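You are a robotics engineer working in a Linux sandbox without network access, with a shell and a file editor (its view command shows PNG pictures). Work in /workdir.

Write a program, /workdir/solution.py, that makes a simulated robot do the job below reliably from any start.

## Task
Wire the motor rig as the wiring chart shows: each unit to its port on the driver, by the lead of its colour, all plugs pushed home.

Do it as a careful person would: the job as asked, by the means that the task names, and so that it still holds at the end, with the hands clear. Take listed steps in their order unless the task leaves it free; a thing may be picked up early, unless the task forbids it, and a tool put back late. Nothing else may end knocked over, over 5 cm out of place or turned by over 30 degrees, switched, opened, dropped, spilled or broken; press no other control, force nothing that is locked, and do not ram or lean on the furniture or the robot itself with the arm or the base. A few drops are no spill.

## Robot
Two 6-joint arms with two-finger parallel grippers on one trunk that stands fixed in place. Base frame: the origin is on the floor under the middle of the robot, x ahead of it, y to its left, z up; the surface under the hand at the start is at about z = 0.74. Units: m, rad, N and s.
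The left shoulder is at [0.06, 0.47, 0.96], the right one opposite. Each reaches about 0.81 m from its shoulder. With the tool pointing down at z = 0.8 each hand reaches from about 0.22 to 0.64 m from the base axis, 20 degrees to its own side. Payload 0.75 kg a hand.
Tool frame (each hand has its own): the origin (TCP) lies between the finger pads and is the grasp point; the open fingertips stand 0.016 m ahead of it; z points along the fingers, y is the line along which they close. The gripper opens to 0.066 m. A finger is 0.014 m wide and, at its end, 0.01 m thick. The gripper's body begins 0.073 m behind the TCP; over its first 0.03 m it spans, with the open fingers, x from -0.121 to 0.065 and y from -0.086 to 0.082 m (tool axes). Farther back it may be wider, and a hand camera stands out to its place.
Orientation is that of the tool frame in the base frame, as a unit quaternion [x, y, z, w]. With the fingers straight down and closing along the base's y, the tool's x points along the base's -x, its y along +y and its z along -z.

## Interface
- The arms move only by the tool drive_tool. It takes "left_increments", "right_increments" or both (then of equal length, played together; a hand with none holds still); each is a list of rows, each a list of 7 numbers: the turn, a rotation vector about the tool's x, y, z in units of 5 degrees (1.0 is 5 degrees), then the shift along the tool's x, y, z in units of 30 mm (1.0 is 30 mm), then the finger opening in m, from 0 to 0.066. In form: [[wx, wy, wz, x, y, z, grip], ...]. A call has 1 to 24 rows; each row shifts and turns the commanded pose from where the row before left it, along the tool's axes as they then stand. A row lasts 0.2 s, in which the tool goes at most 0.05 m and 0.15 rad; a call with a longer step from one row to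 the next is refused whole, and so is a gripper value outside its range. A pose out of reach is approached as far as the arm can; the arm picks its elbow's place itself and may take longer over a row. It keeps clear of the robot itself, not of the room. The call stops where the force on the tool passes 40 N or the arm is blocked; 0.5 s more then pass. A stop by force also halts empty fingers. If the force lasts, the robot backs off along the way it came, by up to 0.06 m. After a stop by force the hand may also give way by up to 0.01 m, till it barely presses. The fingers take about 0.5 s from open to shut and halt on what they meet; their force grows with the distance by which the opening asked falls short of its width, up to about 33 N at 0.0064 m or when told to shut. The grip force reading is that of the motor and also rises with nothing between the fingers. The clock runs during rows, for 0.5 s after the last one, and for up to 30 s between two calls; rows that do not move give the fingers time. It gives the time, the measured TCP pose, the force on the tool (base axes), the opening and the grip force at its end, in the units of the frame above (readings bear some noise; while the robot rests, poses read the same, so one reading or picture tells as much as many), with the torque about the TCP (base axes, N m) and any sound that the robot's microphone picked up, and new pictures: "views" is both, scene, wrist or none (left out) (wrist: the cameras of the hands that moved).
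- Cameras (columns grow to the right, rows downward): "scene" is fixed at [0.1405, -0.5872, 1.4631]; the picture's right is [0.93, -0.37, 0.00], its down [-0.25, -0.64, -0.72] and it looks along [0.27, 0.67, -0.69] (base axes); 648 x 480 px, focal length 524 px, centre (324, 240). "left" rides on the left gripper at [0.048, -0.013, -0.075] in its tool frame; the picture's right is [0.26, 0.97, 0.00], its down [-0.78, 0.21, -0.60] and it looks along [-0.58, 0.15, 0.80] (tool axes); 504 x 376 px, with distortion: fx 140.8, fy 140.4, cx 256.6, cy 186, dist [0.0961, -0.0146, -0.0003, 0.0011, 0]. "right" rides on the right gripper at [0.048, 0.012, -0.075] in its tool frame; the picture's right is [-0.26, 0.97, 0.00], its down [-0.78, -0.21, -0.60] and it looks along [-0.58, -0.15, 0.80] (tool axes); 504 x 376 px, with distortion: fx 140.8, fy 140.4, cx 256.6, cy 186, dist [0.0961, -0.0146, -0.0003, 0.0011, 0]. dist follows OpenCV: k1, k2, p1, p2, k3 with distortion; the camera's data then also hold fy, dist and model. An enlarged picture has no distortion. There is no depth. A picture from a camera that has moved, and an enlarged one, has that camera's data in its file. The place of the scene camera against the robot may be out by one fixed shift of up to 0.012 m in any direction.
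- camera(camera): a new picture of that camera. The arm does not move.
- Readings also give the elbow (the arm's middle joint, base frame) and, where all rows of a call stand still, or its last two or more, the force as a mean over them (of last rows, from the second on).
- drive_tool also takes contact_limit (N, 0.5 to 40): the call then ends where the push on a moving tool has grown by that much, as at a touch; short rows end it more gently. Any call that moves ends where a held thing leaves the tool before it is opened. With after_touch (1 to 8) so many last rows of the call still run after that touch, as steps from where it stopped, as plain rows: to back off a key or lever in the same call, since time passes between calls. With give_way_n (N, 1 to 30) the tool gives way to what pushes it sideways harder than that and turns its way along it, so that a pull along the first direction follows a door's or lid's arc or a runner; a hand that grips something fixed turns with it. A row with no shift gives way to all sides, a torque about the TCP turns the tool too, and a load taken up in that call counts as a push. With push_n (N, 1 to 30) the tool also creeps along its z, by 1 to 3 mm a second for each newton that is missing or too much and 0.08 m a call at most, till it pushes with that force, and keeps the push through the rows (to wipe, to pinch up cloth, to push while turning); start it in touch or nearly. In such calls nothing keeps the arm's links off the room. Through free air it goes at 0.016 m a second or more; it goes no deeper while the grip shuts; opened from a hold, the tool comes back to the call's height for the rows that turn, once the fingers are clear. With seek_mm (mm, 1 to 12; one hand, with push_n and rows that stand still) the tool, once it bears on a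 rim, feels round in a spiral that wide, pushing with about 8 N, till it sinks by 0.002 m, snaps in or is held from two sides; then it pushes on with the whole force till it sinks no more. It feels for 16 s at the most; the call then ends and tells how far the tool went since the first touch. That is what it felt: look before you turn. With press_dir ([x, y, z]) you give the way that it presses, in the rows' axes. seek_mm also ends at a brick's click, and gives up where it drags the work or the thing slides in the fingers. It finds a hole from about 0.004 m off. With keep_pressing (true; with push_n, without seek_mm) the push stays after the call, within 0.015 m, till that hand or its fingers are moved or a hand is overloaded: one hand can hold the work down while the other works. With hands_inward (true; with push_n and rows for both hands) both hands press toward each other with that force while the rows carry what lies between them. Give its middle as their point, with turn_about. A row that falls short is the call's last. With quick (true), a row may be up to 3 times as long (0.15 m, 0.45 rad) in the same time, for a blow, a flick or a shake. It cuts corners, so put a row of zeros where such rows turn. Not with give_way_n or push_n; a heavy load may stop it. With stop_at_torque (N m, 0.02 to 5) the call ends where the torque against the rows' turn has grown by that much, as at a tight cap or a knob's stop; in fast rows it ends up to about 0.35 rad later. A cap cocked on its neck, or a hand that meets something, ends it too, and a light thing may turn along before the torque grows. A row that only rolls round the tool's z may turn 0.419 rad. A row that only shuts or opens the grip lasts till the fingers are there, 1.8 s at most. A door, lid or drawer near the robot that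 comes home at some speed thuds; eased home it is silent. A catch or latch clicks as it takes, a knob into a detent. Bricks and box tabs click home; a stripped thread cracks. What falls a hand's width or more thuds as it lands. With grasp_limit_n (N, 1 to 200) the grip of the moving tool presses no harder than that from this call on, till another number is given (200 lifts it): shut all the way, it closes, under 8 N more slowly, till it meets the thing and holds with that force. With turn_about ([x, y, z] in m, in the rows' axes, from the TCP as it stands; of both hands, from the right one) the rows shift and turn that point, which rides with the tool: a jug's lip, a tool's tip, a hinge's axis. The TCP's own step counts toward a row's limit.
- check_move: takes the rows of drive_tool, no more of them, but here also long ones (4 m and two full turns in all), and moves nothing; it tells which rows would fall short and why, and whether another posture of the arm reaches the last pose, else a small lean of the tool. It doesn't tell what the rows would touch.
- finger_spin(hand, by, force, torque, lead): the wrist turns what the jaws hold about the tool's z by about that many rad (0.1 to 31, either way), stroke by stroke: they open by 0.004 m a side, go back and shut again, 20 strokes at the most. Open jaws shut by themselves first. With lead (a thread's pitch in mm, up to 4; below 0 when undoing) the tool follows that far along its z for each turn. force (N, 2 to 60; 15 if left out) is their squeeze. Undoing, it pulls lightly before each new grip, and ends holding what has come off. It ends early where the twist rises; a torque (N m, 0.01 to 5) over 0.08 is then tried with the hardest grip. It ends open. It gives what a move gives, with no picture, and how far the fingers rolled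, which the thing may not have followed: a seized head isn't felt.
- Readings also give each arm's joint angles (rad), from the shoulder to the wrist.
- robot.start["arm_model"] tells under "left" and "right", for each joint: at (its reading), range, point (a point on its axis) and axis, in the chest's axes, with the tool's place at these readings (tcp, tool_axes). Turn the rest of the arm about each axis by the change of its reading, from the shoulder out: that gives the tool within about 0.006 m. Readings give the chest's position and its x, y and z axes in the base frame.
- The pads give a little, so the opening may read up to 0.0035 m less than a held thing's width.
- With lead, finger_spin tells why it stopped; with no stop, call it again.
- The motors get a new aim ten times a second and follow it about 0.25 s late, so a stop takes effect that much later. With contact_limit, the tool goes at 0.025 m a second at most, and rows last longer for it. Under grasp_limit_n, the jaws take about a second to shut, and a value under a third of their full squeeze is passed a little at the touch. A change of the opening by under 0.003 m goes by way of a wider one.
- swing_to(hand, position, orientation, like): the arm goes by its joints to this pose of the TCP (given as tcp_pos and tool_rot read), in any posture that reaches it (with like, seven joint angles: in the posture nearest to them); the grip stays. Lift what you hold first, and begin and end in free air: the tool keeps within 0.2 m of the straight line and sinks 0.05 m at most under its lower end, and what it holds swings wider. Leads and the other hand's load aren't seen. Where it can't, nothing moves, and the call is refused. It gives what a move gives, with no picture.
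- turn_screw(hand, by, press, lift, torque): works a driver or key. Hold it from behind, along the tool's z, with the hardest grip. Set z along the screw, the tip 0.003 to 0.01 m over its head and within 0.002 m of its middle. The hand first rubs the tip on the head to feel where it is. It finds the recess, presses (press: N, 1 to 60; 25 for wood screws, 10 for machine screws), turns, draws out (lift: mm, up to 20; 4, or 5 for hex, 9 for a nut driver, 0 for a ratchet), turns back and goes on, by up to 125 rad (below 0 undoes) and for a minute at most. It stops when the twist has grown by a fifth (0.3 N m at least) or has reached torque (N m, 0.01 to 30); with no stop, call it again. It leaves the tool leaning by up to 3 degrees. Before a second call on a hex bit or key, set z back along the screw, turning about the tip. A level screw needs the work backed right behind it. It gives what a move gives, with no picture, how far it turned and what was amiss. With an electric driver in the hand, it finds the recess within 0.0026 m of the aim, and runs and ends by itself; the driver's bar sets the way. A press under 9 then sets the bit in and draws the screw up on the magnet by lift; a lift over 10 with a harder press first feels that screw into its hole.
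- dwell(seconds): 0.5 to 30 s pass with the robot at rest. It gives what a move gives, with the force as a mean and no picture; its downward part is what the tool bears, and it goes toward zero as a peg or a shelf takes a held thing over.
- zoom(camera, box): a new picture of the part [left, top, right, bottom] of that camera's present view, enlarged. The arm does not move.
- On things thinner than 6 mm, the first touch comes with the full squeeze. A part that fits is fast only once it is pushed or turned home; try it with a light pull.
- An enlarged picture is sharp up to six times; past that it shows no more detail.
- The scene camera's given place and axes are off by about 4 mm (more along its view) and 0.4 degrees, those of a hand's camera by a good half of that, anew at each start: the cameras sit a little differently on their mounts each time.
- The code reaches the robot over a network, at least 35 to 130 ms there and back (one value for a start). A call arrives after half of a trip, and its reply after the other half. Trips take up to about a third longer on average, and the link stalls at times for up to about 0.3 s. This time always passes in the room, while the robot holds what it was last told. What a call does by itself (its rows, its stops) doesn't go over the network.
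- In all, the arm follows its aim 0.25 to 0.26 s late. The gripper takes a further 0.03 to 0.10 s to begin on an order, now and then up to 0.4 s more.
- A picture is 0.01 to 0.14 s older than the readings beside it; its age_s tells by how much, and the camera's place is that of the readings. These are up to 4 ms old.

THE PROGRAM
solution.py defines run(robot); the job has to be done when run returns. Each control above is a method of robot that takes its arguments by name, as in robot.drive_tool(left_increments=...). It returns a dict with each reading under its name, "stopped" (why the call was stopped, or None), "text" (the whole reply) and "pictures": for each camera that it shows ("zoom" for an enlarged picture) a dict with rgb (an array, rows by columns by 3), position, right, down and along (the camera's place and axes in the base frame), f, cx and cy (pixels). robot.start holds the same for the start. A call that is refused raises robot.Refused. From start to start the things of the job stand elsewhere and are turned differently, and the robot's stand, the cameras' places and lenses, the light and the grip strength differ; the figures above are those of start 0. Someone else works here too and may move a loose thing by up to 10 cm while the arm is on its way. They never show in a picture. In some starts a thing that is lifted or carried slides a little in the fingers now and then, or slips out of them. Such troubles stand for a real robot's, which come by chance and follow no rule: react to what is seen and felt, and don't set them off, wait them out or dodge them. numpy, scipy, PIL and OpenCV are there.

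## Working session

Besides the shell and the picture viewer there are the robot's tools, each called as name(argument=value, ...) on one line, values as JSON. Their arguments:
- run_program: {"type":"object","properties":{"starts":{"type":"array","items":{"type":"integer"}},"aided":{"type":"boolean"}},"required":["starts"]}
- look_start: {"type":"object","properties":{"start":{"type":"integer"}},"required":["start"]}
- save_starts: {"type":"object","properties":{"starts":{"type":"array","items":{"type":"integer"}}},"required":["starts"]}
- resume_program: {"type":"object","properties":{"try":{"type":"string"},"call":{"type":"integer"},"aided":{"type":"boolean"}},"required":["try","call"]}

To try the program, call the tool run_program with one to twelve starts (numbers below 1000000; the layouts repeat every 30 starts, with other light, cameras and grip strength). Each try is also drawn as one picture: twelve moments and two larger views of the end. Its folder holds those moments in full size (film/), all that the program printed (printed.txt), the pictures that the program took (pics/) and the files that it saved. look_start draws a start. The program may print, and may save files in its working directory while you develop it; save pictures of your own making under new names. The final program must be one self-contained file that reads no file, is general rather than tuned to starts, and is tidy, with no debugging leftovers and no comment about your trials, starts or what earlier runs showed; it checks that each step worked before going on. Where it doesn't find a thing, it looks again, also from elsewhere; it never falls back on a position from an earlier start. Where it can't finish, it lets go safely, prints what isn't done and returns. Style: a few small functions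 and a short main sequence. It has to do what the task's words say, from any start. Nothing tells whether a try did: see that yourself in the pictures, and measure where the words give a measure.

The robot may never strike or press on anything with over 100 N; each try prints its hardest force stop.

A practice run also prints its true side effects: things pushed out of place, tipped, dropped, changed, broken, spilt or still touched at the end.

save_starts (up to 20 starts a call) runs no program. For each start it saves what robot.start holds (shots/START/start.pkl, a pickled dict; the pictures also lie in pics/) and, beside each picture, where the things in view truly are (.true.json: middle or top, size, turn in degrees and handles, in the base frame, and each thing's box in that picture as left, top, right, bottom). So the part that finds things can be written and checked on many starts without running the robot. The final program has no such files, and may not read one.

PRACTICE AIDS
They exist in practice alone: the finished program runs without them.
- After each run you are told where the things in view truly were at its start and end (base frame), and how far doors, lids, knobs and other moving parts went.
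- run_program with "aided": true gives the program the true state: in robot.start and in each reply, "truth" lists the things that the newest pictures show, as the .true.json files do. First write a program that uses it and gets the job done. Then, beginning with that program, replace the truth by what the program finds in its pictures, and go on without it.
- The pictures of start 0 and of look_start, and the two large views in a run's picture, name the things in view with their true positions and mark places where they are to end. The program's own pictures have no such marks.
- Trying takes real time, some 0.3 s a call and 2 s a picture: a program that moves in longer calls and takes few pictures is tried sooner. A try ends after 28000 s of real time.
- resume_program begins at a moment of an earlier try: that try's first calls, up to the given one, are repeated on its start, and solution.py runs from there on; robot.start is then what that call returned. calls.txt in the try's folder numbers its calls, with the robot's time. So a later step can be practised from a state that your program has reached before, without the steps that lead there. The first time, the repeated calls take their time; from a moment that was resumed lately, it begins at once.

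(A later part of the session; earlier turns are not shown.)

View /workdir/v/scenes0.png

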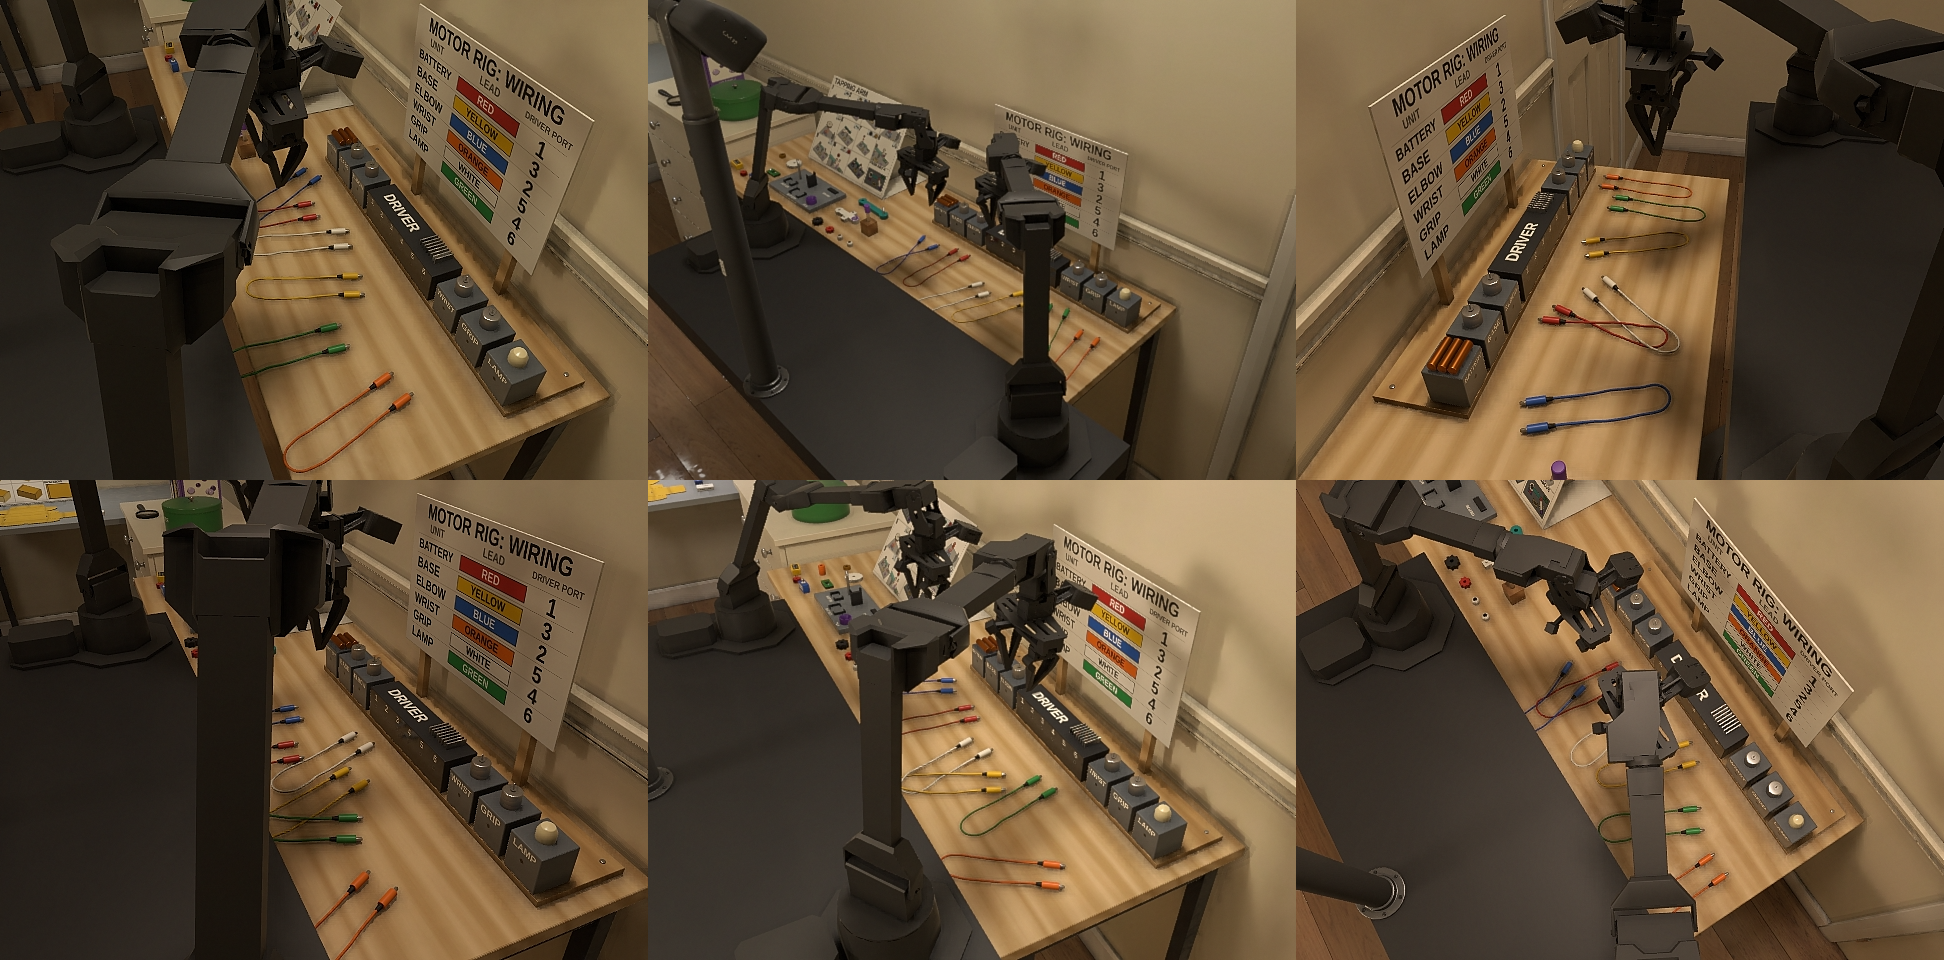

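View /workdir/v/scenes1.png

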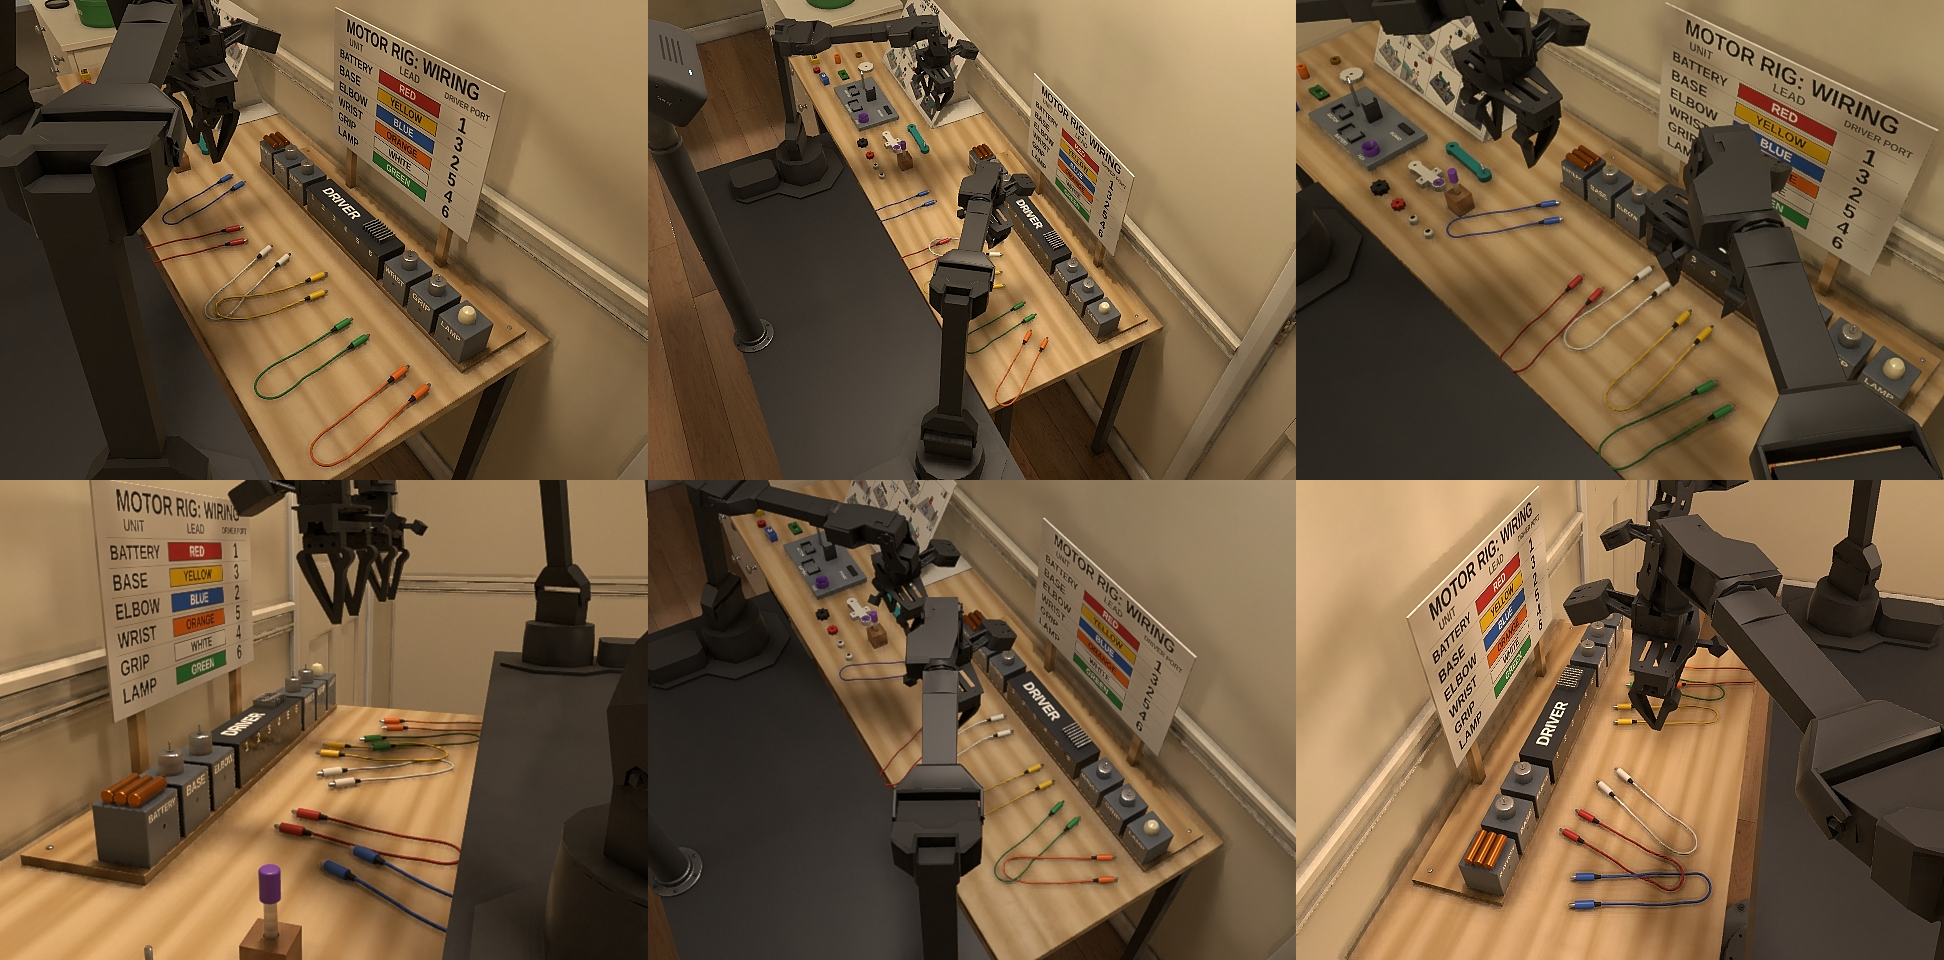

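View /workdir/v/scenes2.png

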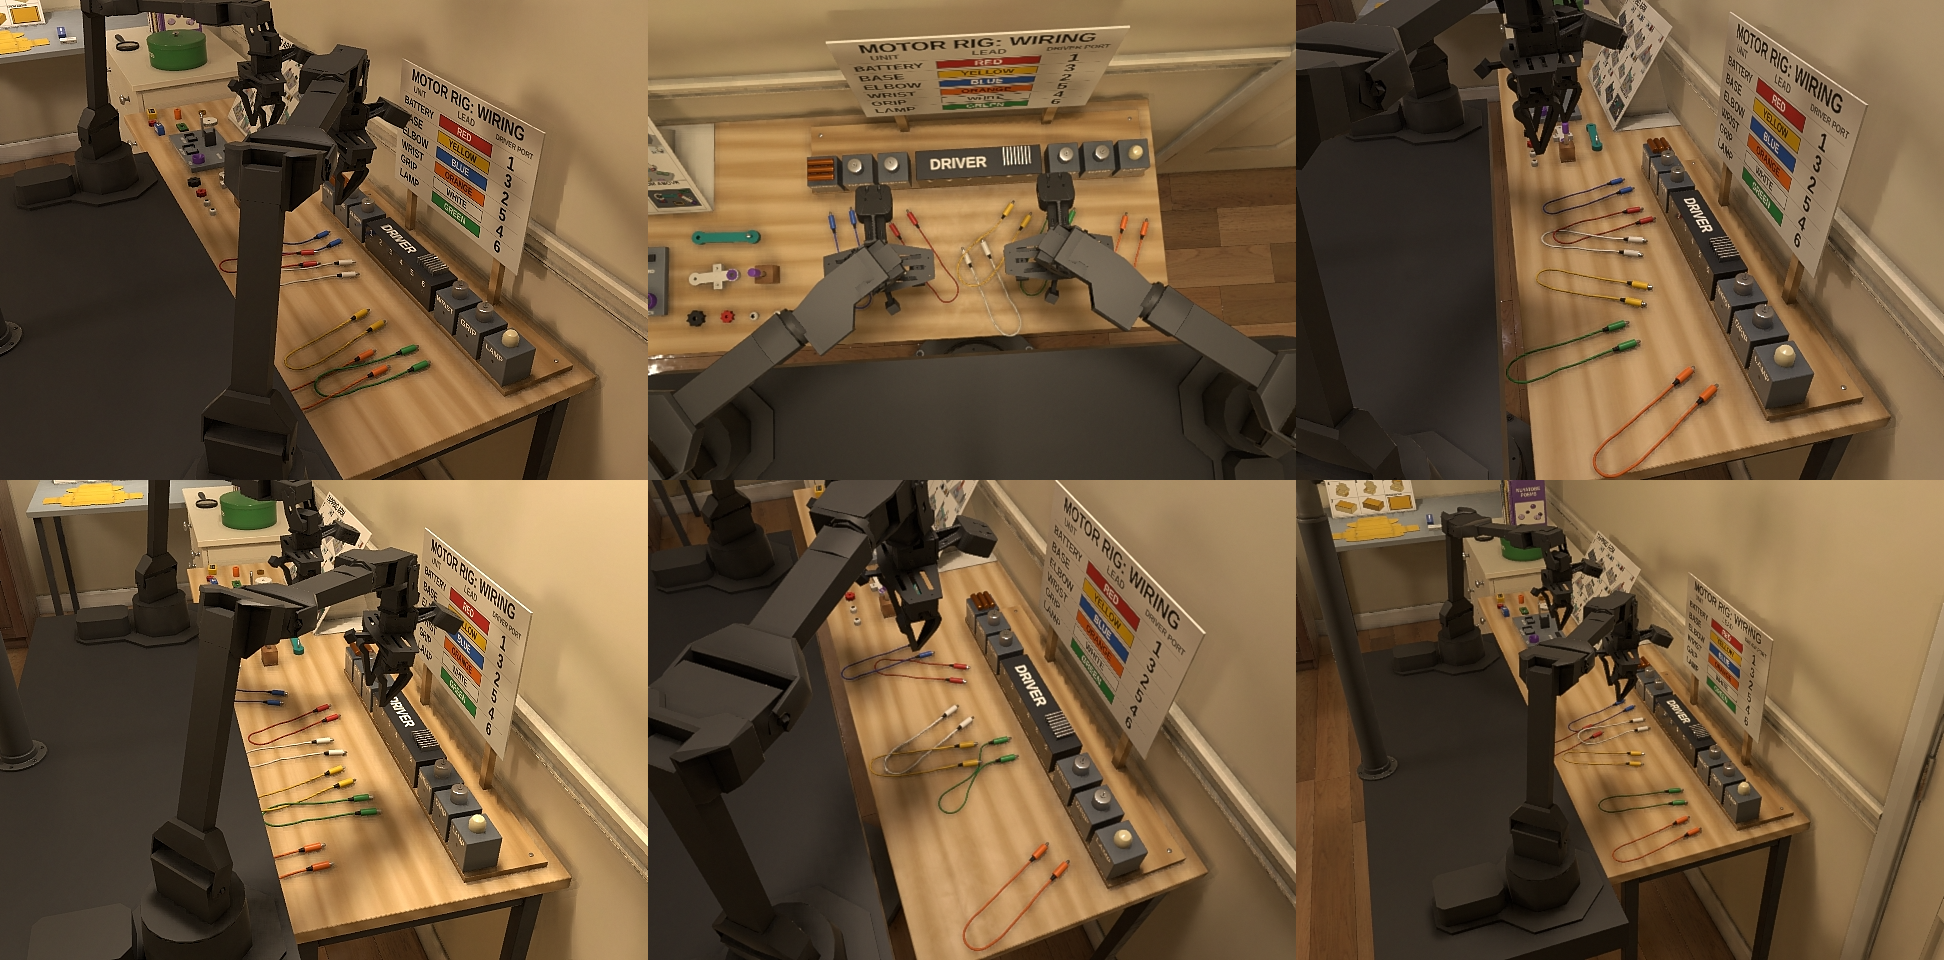

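View /workdir/v/scenes3.png

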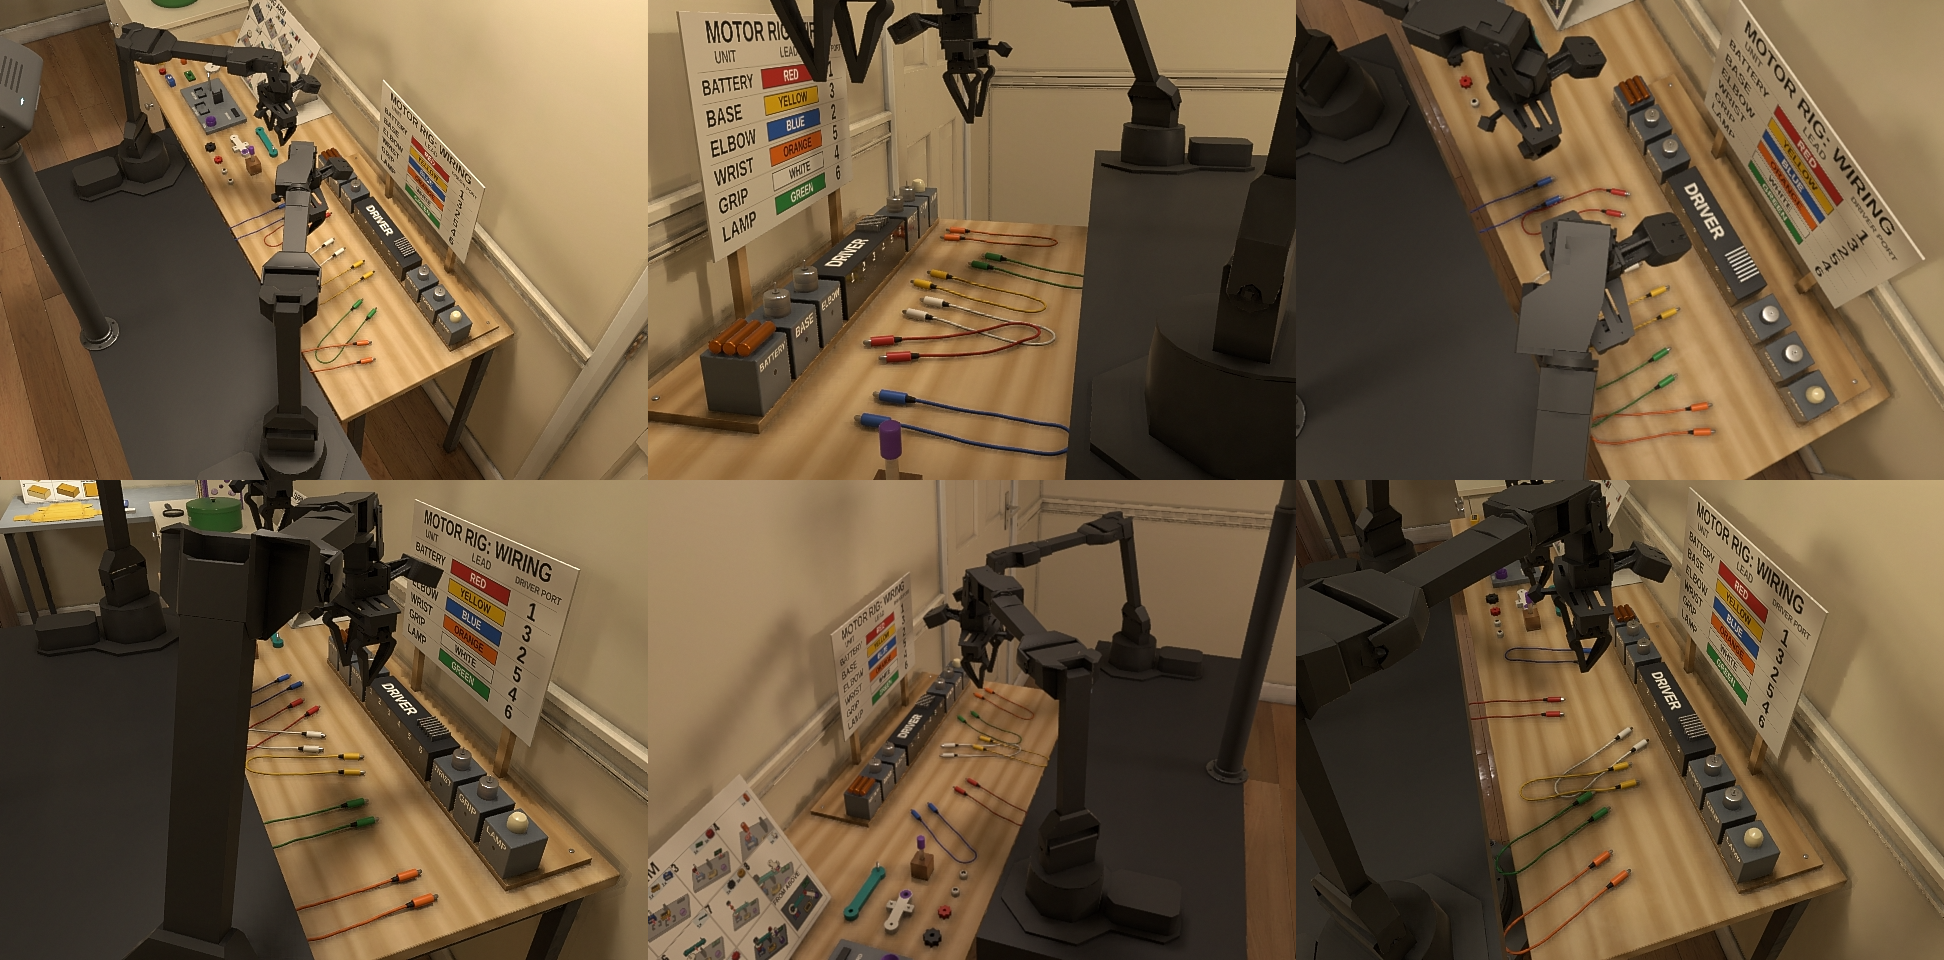

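View /workdir/v/scenes4.png

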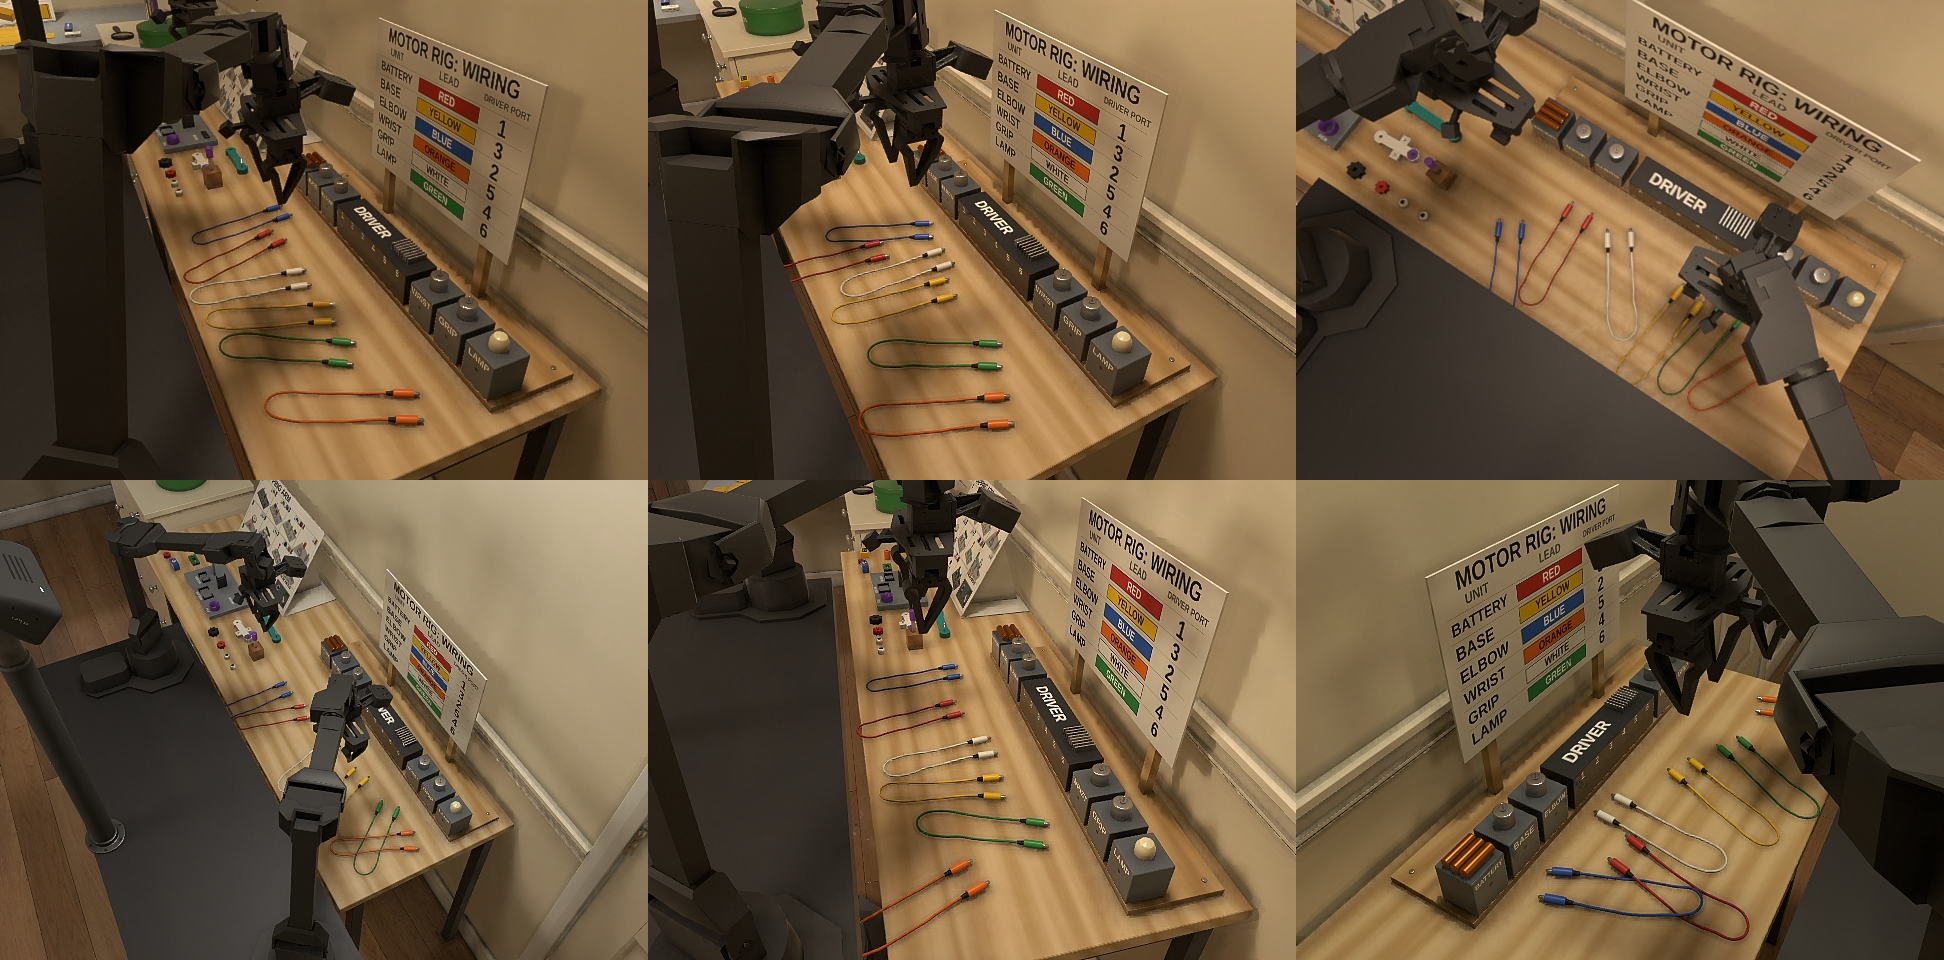

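```bash
cd /workdir && cat > solution.py <<'E'
import numpy as np, pickle, os, time
from scipy.spatial.transform import Rotation as Rot

def tool_R(tilt, yaw=0.0):
    t=np.radians(tilt)
    R=np.array([[-np.cos(t),0,np.sin(t)],[0,1,0],[-np.sin(t),0,-np.cos(t)]])
    return Rot.from_euler('z',yaw,degrees=True).as_matrix()@R

def pose(r,h):
    return np.array(r[h+'_tcp_pos']),Rot.from_quat(r[h+'_tool_rot']).as_matrix()

def rows_to(p0,R0,p1,R1,grip,step=0.03,astep=0.1):
    rv=Rot.from_matrix(R0.T@R1).as_rotvec()
    n=int(max(1,np.ceil(np.linalg.norm(p1-p0)/step),np.ceil(np.linalg.norm(rv)/astep)))
    rows=[];R=R0
    for i in range(n):
        d=R.T@(p1-p0)/n
        rows.append([*(np.degrees(rv)/5/n),*(d/0.03),grip])
        R=R@Rot.from_rotvec(rv/n).as_matrix()
    return [[float(x) for x in r] for r in rows]

def run(robot):
    print(os.getcwd(), os.listdir('.'))
    r=robot.start
    print(r.keys())
    h='right'
    def go(p,R,grip=0.066,**k):
        nonlocal r
        p0,R0=pose(r,h)
        t=time.time()
        r=robot.drive_tool(**{h+'_increments':rows_to(p0,R0,np.array(p),R,grip)},**k)
        p1,R1=pose(r,h)
        print('go',p,'err',np.round(p1-p,4),np.round(np.degrees(Rot.from_matrix(R1@R.T).as_rotvec()),2),r['stopped'],r[h+'_ft_force'],r['time_s'],round(time.time()-t,2))
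    go([0.40,-0.07,0.90],tool_R(30),views='wrist')
    print(r['text'])
    print(r.get('truth'))
    go([0.40,-0.07,0.90],tool_R(30))
    go([0.40,-0.07,0.90],tool_R(30))
    for i in range(2):
        r=robot.drive_tool(right_increments=[[0,0,0,0,0,0,0.066]])
        print(r['right_tcp_pos'],r['right_tool_rot'])
    go([0.47,-0.07,0.80],tool_R(30),views='both')
    out={}
    for i,b in enumerate([[130,60,380,250],[214,110,298,173],[0,0,504,376]]):
        t=time.time()
        z=robot.zoom(camera='right',box=b)
        print(z['text'],time.time()-t)
        print({k:(v if k!='rgb' else v.shape) for k,v in z['pictures']['zoom'].items()})
    z=robot.zoom(camera='scene',box=[420,260,560,420])
    print({k:(v if k!='rgb' else v.shape) for k,v in z['pictures']['zoom'].items()})
    go([0.40,-0.07,0.90],tool_R(30),views='wrist')
    pickle.dump(out,open('out.pkl','wb'))
E
```

```text
(no output)
```

run_program(starts=[0], aided=true)

```text
start 0: the program ran to its end; ended at 9 s after 11 calls; force stops 0; side effects: none; picture: runs/003_start0/film.png
truly, at the start (base frame, m): red lead middle [0.305, 0.22, 0.744]; red plug middle [0.416, 0.227, 0.746], turned -97.0 degrees; red plug middle [0.41, 0.183, 0.746], turned -98.0 degrees; yellow lead middle [0.313, 0.02, 0.743]; yellow plug middle [0.423, 0.003, 0.746], turned -110.0 degrees; yellow plug middle [0.408, -0.038, 0.746], turned -110.0 degrees; blue lead middle [0.359, 0.267, 0.743]; blue plug middle [0.446, 0.337, 0.746], turned -63.0 degrees; blue plug middle [0.466, 0.298, 0.746], turned -63.0 degrees; orange lead middle [0.281, -0.262, 0.743]; orange plug middle [0.381, -0.212, 0.746], turned -75.0 degrees; orange plug middle [0.392, -0.255, 0.746], turned -75.0 degrees; white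 lead middle [0.339, 0.133, 0.743]; white plug middle [0.449, 0.123, 0.746], turned -106.0 degrees; white plug middle [0.437, 0.081, 0.746], turned -106.0 degrees; green lead middle [0.232, -0.102, 0.742]
truly, at the end (base frame, m): red lead middle [0.305, 0.22, 0.744]; red plug middle [0.416, 0.227, 0.746], turned -97.0 degrees; red plug middle [0.41, 0.183, 0.746], turned -98.0 degrees; yellow lead middle [0.313, 0.02, 0.743]; yellow plug middle [0.423, 0.003, 0.746], turned -110.0 degrees; yellow plug middle [0.408, -0.038, 0.746], turned -110.0 degrees; blue lead middle [0.359, 0.267, 0.743]; blue plug middle [0.446, 0.337, 0.746], turned -63.0 degrees; blue plug middle [0.466, 0.298, 0.746], turned -63.0 degrees; orange lead middle [0.281, -0.262, 0.743]; orange plug middle [0.381, -0.212, 0.746], turned -75.0 degrees; orange plug middle [0.392, -0.255, 0.746], turned -75.0 degrees; white lead middle [0.339, 0.133, 0.743]; white plug middle [0.449, 0.123, 0.746], turned -106.0 degrees; white plug middle [0.437, 0.081, 0.746], turned -106.0 degrees; green lead middle [0.232, -0.102, 0.742]
: [0.392, -0.255, 0.746], 'size': [0.012, 0.012, 0.048], 'yaw': -75.0, 'tilt': 90, 'foot_top_z': [0.74, 0.752]}, {'name': 'white lead', 'centre': [0.339, 0.133, 0.743], 'corners': [[0.269, 0.134, 0.742], [0.416, 0.087, 0.746], [0.428, 0.129, 0.746], [0.276, 0.165, 0.742]], 'top_z': 0.746}, {'name': 'white plug', 'centre': [0.449, 0.123, 0.746], 'size': [0.012, 0.012, 0.048], 'yaw': -106.0, 'tilt': 90, 'foot_top_z': [0.74, 0.752]}, {'name': 'white plug', 'centre': [0.437, 0.081, 0.746], 'size': [0.012, 0.012, 0.048], 'yaw': -106.0, 'tilt': 90, 'foot_top_z': [0.74, 0.752]}, {'name': 'green lead', 'centre': [0.232, -0.102, 0.742], 'corners': [[0.163, -0.114, 0.74], [0.317, -0.132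, 0.746], [0.321, -0.089, 0.746], [0.165, -0.083, 0.74]], 'top_z': 0.746}]
go [0.4, -0.07, 0.9] err [ 0.0006  0.0008 -0.0001] [ 0.11 -0.49  0.03] None [-0.8, 0.8, 2.4] 3.0 0.67
go [0.4, -0.07, 0.9] err [ 0.0009 -0.0001 -0.0019] [-0.06 -0.27  0.22] None [-1.4, -0.6, 1.0] 3.8 0.64
[0.401, -0.0703, 0.8979] [-0.002, 0.965, 0.0, 0.261]
[0.401, -0.0704, 0.8977] [-0.002, 0.965, 0.0, 0.261]
go [0.47, -0.07, 0.8] err [-0.0057 -0.0041 -0.0029] [-0.52  0.93 -0.26] None [-4.7, -3.5, 2.0] 6.7 3.07
2.07 times; it has an f, cx and cy of its own 0.7868380546569824
{'position': array([ 0.3864, -0.0605,  0.8398]), 'right': array([0.2284, 0.9665, 0.1172]), 'down': array([ 0.3857, -0.2003,  0.9006]), 'along': array([ 0.8939, -0.1605, -0.4185]), 'f': 291.2, 'cx': 255.4, 'cy': 245.9, 'age_s': 0.042, 'rgb': (376, 504, 3)}
6.06 times; it has an f, cx and cy of its own 0.5628137588500977
{'position': array([ 0.3866, -0.0602,  0.8397]), 'right': array([0.2281, 0.9666, 0.1174]), 'down': array([ 0.3857, -0.2003,  0.9007]), 'along': array([ 0.894 , -0.1601, -0.4185]), 'f': 853.1, 'cx': 255.6, 'cy': 452.3, 'age_s': 0.036, 'rgb': (376, 504, 3)}
1.11 times; it has an f, cx and cy of its own 0.6577661037445068
{'position': array([ 0.3867, -0.0601,  0.8397]), 'right': array([0.228 , 0.9666, 0.1176]), 'down': array([ 0.3856, -0.2004,  0.9007]), 'along': array([ 0.8941, -0.1599, -0.4184]), 'f': 155.8, 'cx': 255.3, 'cy': 186.2, 'age_s': 0.039, 'rgb': (376, 504, 3)}
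{'position': array([ 0.1405, -0.5872,  1.4631]), 'right': array([ 0.9304, -0.3666,  0.    ]), 'down': array([-0.2528, -0.6414, -0.7244]), 'along': array([ 0.2656,  0.6739, -0.6894]), 'f': 1573.6, 'cx': -174.0, 'cy': -60.0, 'age_s': 0.095, 'rgb': (480, 648, 3)}
go [0.4, -0.07, 0.9] err [ 0.0046 -0.0004 -0.0181] [-1.23  0.45  0.15] None [3.8, 5.0, -2.2] 8.5 2.1
```

```bash
cd /workdir && ls -R runs/003_start0 | head -60; cat runs/003_start0/calls.txt | cut -c1-200; cut -c1-400 runs/003_start0/printed.txt | head -40; cat runs/003_start0/pics/*scene.true.json | tail -c 1500
```

```text
runs/003_start0:
calls.txt
film
film.png
out.pkl
pics
printed.txt
solution.py

runs/003_start0/film:
00_0s.png
01_0s.png
02_5s.png
03_5s.png
04_5s.png
05_5s.png
06_7s.png
07_7s.png
08_7s.png
09_7s.png
10_9s.png
11_9s.png

runs/003_start0/pics:
000_left.json
000_left.png
000_right.json
000_right.png
000_scene.json
000_scene.png
001_right.json
001_right.png
007_right.json
007_right.png
007_scene.json
007_scene.png
008_zoom.json
008_zoom.png
009_zoom.json
009_zoom.png
010_zoom.json
010_zoom.png
011_zoom.json
011_zoom.png
012_right.json
012_right.png
1 2.2 s drive_tool
2 3.0 s drive_tool
3 3.8 s drive_tool
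4 4.5 s drive_tool
5 5.3 s drive_tool
6 6.7 s drive_tool
7 6.7 s zoom
8 6.8 s zoom
9 6.9 s zoom
10 6.9 s zoom
11 8.5 s drive_tool
/workdir/runs/003_start0 ['.link', 'solution.py', 'printed.txt', 'pics']
dict_keys(['stopped', 'text', 'time_s', 'left_tcp_pos', 'left_tool_rot', 'left_ft_force', 'left_moment', 'left_opening', 'left_grasp_force', 'left_joint angles', 'left_elbow', 'right_tcp_pos', 'right_tool_rot', 'right_ft_force', 'right_moment', 'right_opening', 'right_grasp_force', 'right_joint angles', 'right_elbow', 'chest position', 'chest axes', 'truth', 'pictures', 'arm_model'])
go [0.4, -0.07, 0.9] err [-0.0019  0.0027  0.0094] [ 0.75  0.09 -0.15] None [0.1, -0.2, 2.2] 2.2 2.74
time_s: 2.2
left_tcp_pos: [0.3425, 0.2391, 1.0698]
left_tool_rot: [0.001, 1.0, 0.003, -0.005]
left_ft_force: [0.9, -0.4, 0.8]
left_moment: [0.08, 0.05, 0.04]
left_opening: 0.0661
left_grasp_force: 0.1
left_joint angles: [0.684, 0.028, 0.0, 1.506, 0.003, 1.621, 0.681]
left_elbow: [0.1117, 0.4275, 1.2591]
right_tcp_pos: [0.3981, -0.0673, 0.9094]
right_tool_rot: [0.003, 0.966, 0.006, 0.258]
right_ft_force: [0.1, -0.2, 2.2]
right_moment: [-0.05, 0.06, -0.03]
right_opening: 0.066
right_grasp_force: 0.1
right_joint angles: [1.033, 0.475, 0.0, 1.496, -0.545, 0.949, 1.311]
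right_elbow: [0.1549, -0.3058, 1.1988]
right joints allow a turn about the tool's z of: [1.745, -4.363]
chest position: [0.0002, -0.0, 0.9601]
chest axes: [[1.0, 0.0, 0.0], [0.0, 1.0, 0.0], [0.0, 0.0, 1.0]]
[{'name': 'red lead', 'centre': [0.305, 0.22, 0.744], 'corners': [[0.232, 0.213, 0.742], [0.389, 0.186, 0.746], [0.394, 0.229, 0.746], [0.236, 0.246, 0.743]], 'top_z': 0.746}, {'name': 'red plug', 'centre': [0.416, 0.227, 0.746], 'size': [0.012, 0.012, 0.048], 'yaw': -97.0, 'tilt': 90, 'foot_top_z': [0.739, 0.753]}, {'name': 'red plug', 'centre': [0.41, 0.183, 0.746], 'size': [0.012, 0.012, 0.048]
go [0.4, -0.07, 0.9] err [ 0.0006  0.0008 -0.0001] [ 0.11 -0.49  0.03] None [-0.8, 0.8, 2.4] 3.0 0.67
go [0.4, -0.07, 0.9] err [ 0.0009 -0.0001 -0.0019] [-0.06 -0.27  0.22] None [-1.4, -0.6, 1.0] 3.8 0.64
[0.401, -0.0703, 0.8979] [-0.002, 0.965, 0.0, 0.261]
[0.401, -0.0704, 0.8977] [-0.002, 0.965, 0.0, 0.261]
go [0.47, -0.07, 0.8] err [-0.0057 -0.0041 -0.0029] [-0.52  0.93 -0.26] None [-4.7, -3.5, 2.0] 6.7 3.07
2.07 times; it has an f, cx and cy of its own 0.7868380546569824
{'position': array([ 0.3864, -0.0605,  0.8398]), 'right': array([0.2284, 0.9665, 0.1172]), 'down': array([ 0.3857, -0.2003,  0.9006]), 'along': array([ 0.8939, -0.1605, -0.4185]), 'f': 291.2, 'cx': 255.4, 'cy': 245.9, 'age_s': 0.042, 'rgb': (376, 504, 3)}
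6.06 times; it has an f, cx and cy of its own 0.5628137588500977
{'position': array([ 0.3866, -0.0602,  0.8397]), 'right': array([0.2281, 0.9666, 0.1174]), 'down': array([ 0.3857, -0.2003,  0.9007]), 'along': array([ 0.894 , -0.1601, -0.4185]), 'f': 853.1, 'cx': 255.6, 'cy': 452.3, 'age_s': 0.036, 'rgb': (376, 504, 3)}
1.11 times; it has an f, cx and cy of its own 0.6577661037445068
{'position': array([ 0.3867, -0.0601,  0.8397]), 'right': array([0.228 , 0.9666, 0.1176]), 'down': array([ 0.3856, -0.2004,  0.9007]), 'along': array([ 0.8941, -0.1599, -0.4184]), 'f': 155.8, 'cx': 255.3, 'cy': 186.2, 'age_s': 0.039, 'rgb': (376, 504, 3)}
{'position': array([ 0.1405, -0.5872,  1.4631]), 'right': array([ 0.9304, -0.3666,  0.    ]), 'down': array([-0.2528, -0.6414, -0.7244]), 'along': array([ 0.2656,  0.6739, -0.6894]), 'f': 1573.6, 'cx': -174.0, 'cy': -60.0, 'age_s': 0.095, 'rgb': (480, 648, 3)}
go [0.4, -0.07, 0.9] err [ 0.0046 -0.0004 -0.0181] [-1.23  0.45  0.15] None [3.8, 5.0, -2.2] 8.5 2.1cat: 'runs/003_start0/pics/*scene.true.json': No such file or directory
```

```bash
cd /workdir && cat > mont.py <<'E'
import sys
from PIL import Image, ImageDraw
def mont(files,out,cols=3,scale=1.0,label=True):
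    ims=[Image.open(f).convert('RGB') for f in files]
    w=int(max(i.width for i in ims)*scale);h=int(max(i.height for i in ims)*scale)
    cols=min(cols,len(ims))
    rows=(len(ims)+cols-1)//cols
    M=Image.new('RGB',(w*cols,h*rows))
    for k,i in enumerate(ims):
        i=i.resize((int(i.width*scale),int(i.height*scale)),Image.LANCZOS)
        if label: ImageDraw.Draw(i).text((3,3),files[k].split('/')[-1],fill=(0,255,255))
        M.paste(i,((k%cols)*w,(k//cols)*h))
    M.save(out)
if __name__=='__main__':
    mont(sys.argv[4:],sys.argv[1],int(sys.argv[2]),float(sys.argv[3]))
E
P=runs/003_start0/pics; python3 mont.py v/a.png 3 1 $P/001_right.png $P/007_right.png $P/007_scene.png $P/008_zoom.png $P/009_zoom.png $P/011_zoom.png
```

```text
(no output)
```

View /workdir/v/a.png

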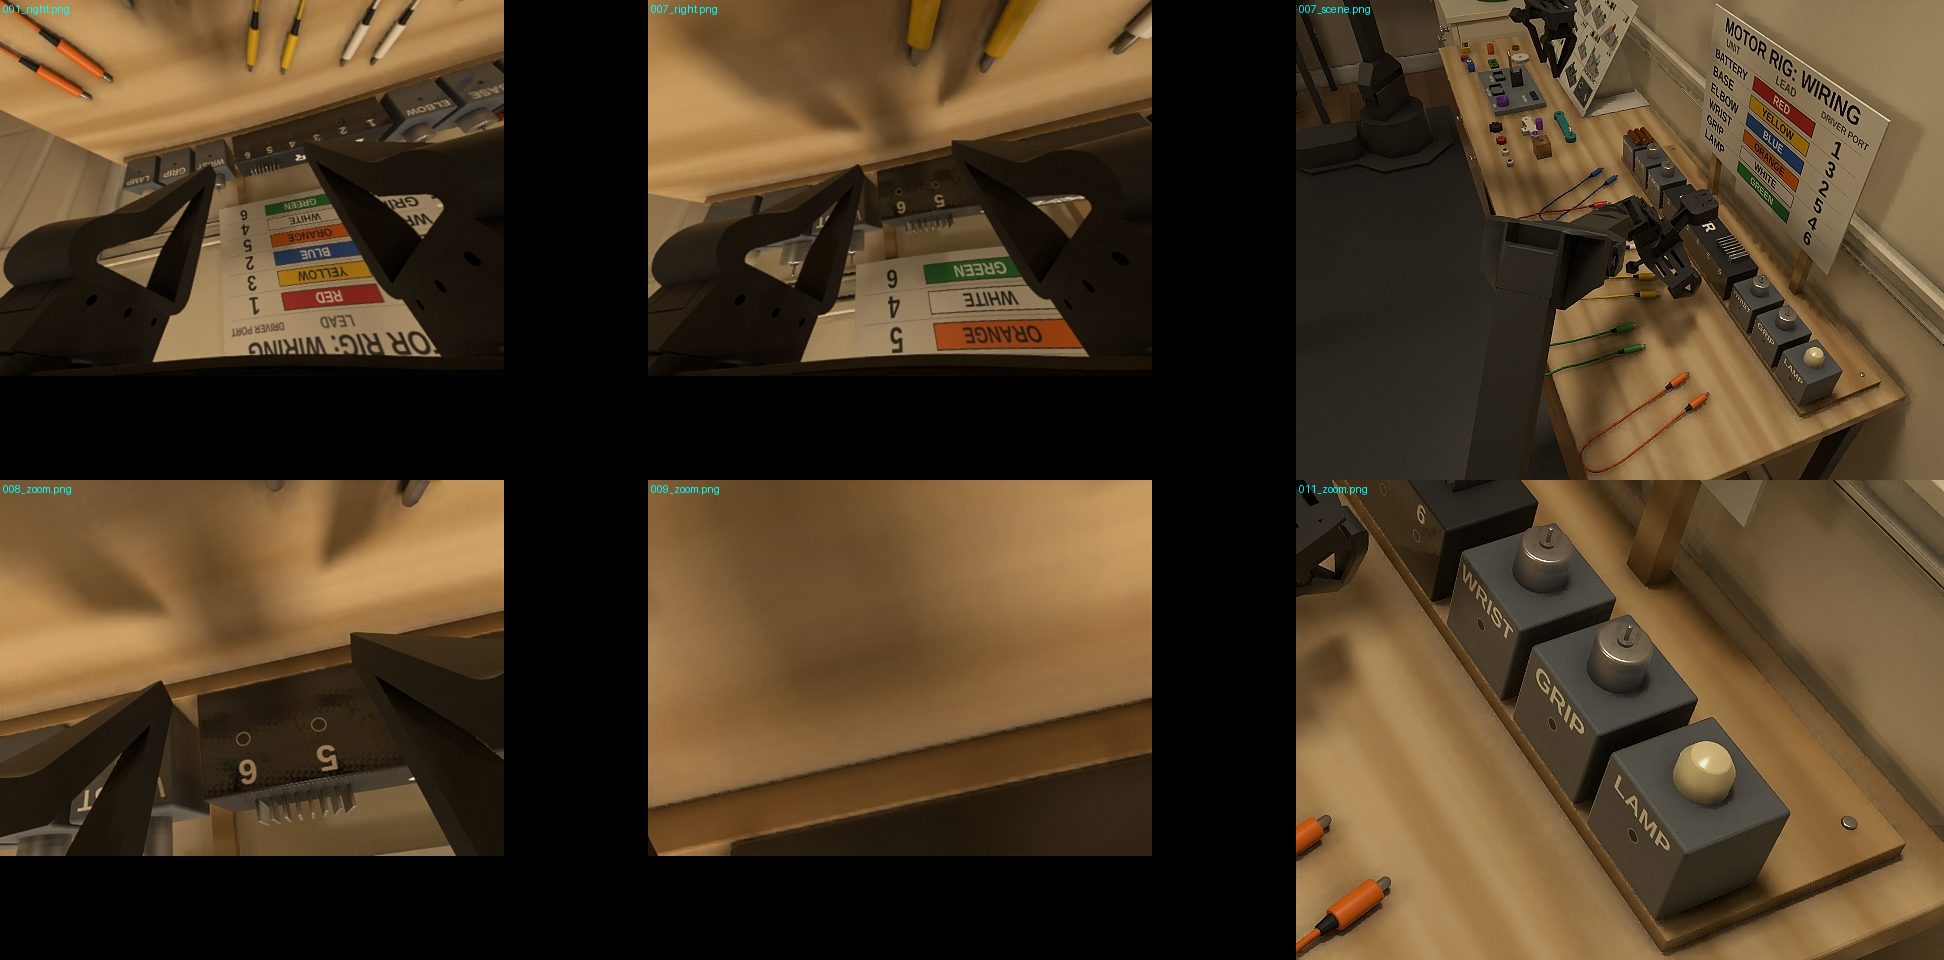

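```bash
cd /workdir && cat > dev.py <<'E'
import numpy as np, pickle, os, time
from scipy.spatial.transform import Rotation as Rot
np.set_printoptions(suppress=True,linewidth=200)
def tool_R(tilt, yaw=0.0):
    t=np.radians(tilt)
    R=np.array([[-np.cos(t),0,np.sin(t)],[0,1,0],[-np.sin(t),0,-np.cos(t)]])
    return Rot.from_euler('z',yaw,degrees=True).as_matrix()@R
def pose(r,h):
    return np.array(r[h+'_tcp_pos']),Rot.from_quat(r[h+'_tool_rot']).as_matrix()
def rows_to(p0,R0,p1,R1,grip,step=0.03,astep=0.1):
    rv=Rot.from_matrix(R0.T@R1).as_rotvec()
    n=int(max(1,np.ceil(np.linalg.norm(p1-p0)/step),np.ceil(np.linalg.norm(rv)/astep)))
    rows=[];R=R0
    for i in range(n):
        d=R.T@(p1-p0)/n
        rows.append([*(np.degrees(rv)/5/n),*(d/0.03),grip])
        R=R@Rot.from_rotvec(rv/n).as_matrix()
    return [[float(x) for x in r] for r in rows]
class Arm:
    def __init__(s,robot,h):
        s.robot=robot;s.h=h;s.r=robot.start;s.grip=s.r[h+'_opening'] if s.r[h+'_opening']>0.06 else 0.0;s.grip=min(s.grip,0.066);s.log=[]
    def pose(s): return pose(s.r,s.h)
    def rows(s,rows,**k):
        s.r=s.robot.drive_tool(**{s.h+'_increments':rows},**k); return s.r
    def still(s,n=1,**k): return s.rows([[0,0,0,0,0,0,s.grip]]*n,**k)
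    def go(s,p,R,n=1,pad=0,step=0.03,q=False,**k):
        p=np.array(p,float)
        for i in range(n):
            p0,R0=s.pose()
            s.rows(rows_to(p0,R0,p,R,s.grip,step)+[[0,0,0,0,0,0,s.grip]]*pad,**k)
            p1,R1=s.pose()
            if not q: print('go',np.round(p,4),'err',np.round(1000*(p1-p),1),np.round(np.degrees(Rot.from_matrix(R1@R.T).as_rotvec()),2),s.r['stopped'],s.r[s.h+'_ft_force'],s.r['time_s'])
    def shift(s,d,pad=0,step=0.03,**k):
        p0,R0=s.pose()
        s.rows(rows_to(p0,R0,p0+np.array(d),R0,s.grip,step)+[[0,0,0,0,0,0,s.grip]]*pad,**k)
        p1,R1=s.pose()
        print('shift',np.round(1000*np.array(d),1),'got',np.round(1000*(p1-p0),1),np.round(np.degrees(Rot.from_matrix(R1@R0.T).as_rotvec()),2),s.r['stopped'],s.r[s.h+'_ft_force'],s.r['time_s'])
    def zoom(s,box,tag='',cam=None):
        z=s.robot.zoom(camera=cam or s.h,box=[float(b) for b in box])['pictures']['zoom']
        s.log.append(dict(tag=tag,pic=z,r={k:v for k,v in s.r.items() if k not in('pictures','text')},box=box,cam=cam or s.h));return z
    def shot(s,tag='',cam=None):
        z=s.robot.camera(camera=cam or s.h)['pictures'][cam or s.h]
        s.log.append(dict(tag=tag,pic=z,r={k:v for k,v in s.r.items() if k not in('pictures','text')},box=None,cam=cam or s.h));return z
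    def save(s): pickle.dump(s.log,open(s.h+'_log.pkl','wb'))
E
cat > solution.py <<'E'
import sys; sys.path.insert(0,'/workdir')
from dev import *
def run(robot):
    a=Arm(robot,'right')
    a.go([0.44,-0.07,0.84],tool_R(30))
    for i in range(4):
        a.shift([0,0,0])
    a.go([0.44,-0.07,0.84],tool_R(30),n=4,pad=1)
    for ax in range(3):
        for sg in (1,-1):
            for i in range(6):
                d=np.zeros(3);d[ax]=sg*0.002
                a.shift(d,pad=1)
    a.grip=0.012
    a.still(2)
    for y in (-0.2,-0.13,-0.06,0.01,0.08,0.15):
        a.go([0.49,y,0.815],tool_R(30),n=2,pad=2)
        a.shot()
        a.zoom([130,40,380,226])
        a.zoom([200,100,300,175])
    a.go([0.40,-0.2,0.95],tool_R(30))
    a.save()
    b=Arm(robot,'left')
    b.grip=0.066
    b.go([0.44,0.30,0.9],tool_R(30))
    for y in (0.36,0.29,0.22,0.15,0.08,0.01):
        b.go([0.49,y,0.815],tool_R(30),n=2,pad=2)
        b.shot()
        b.zoom([130,40,380,226])
        b.zoom([200,100,300,175])
    b.go([0.40,0.3,0.95],tool_R(30))
    b.save()
E
```

```text
(no output)
```

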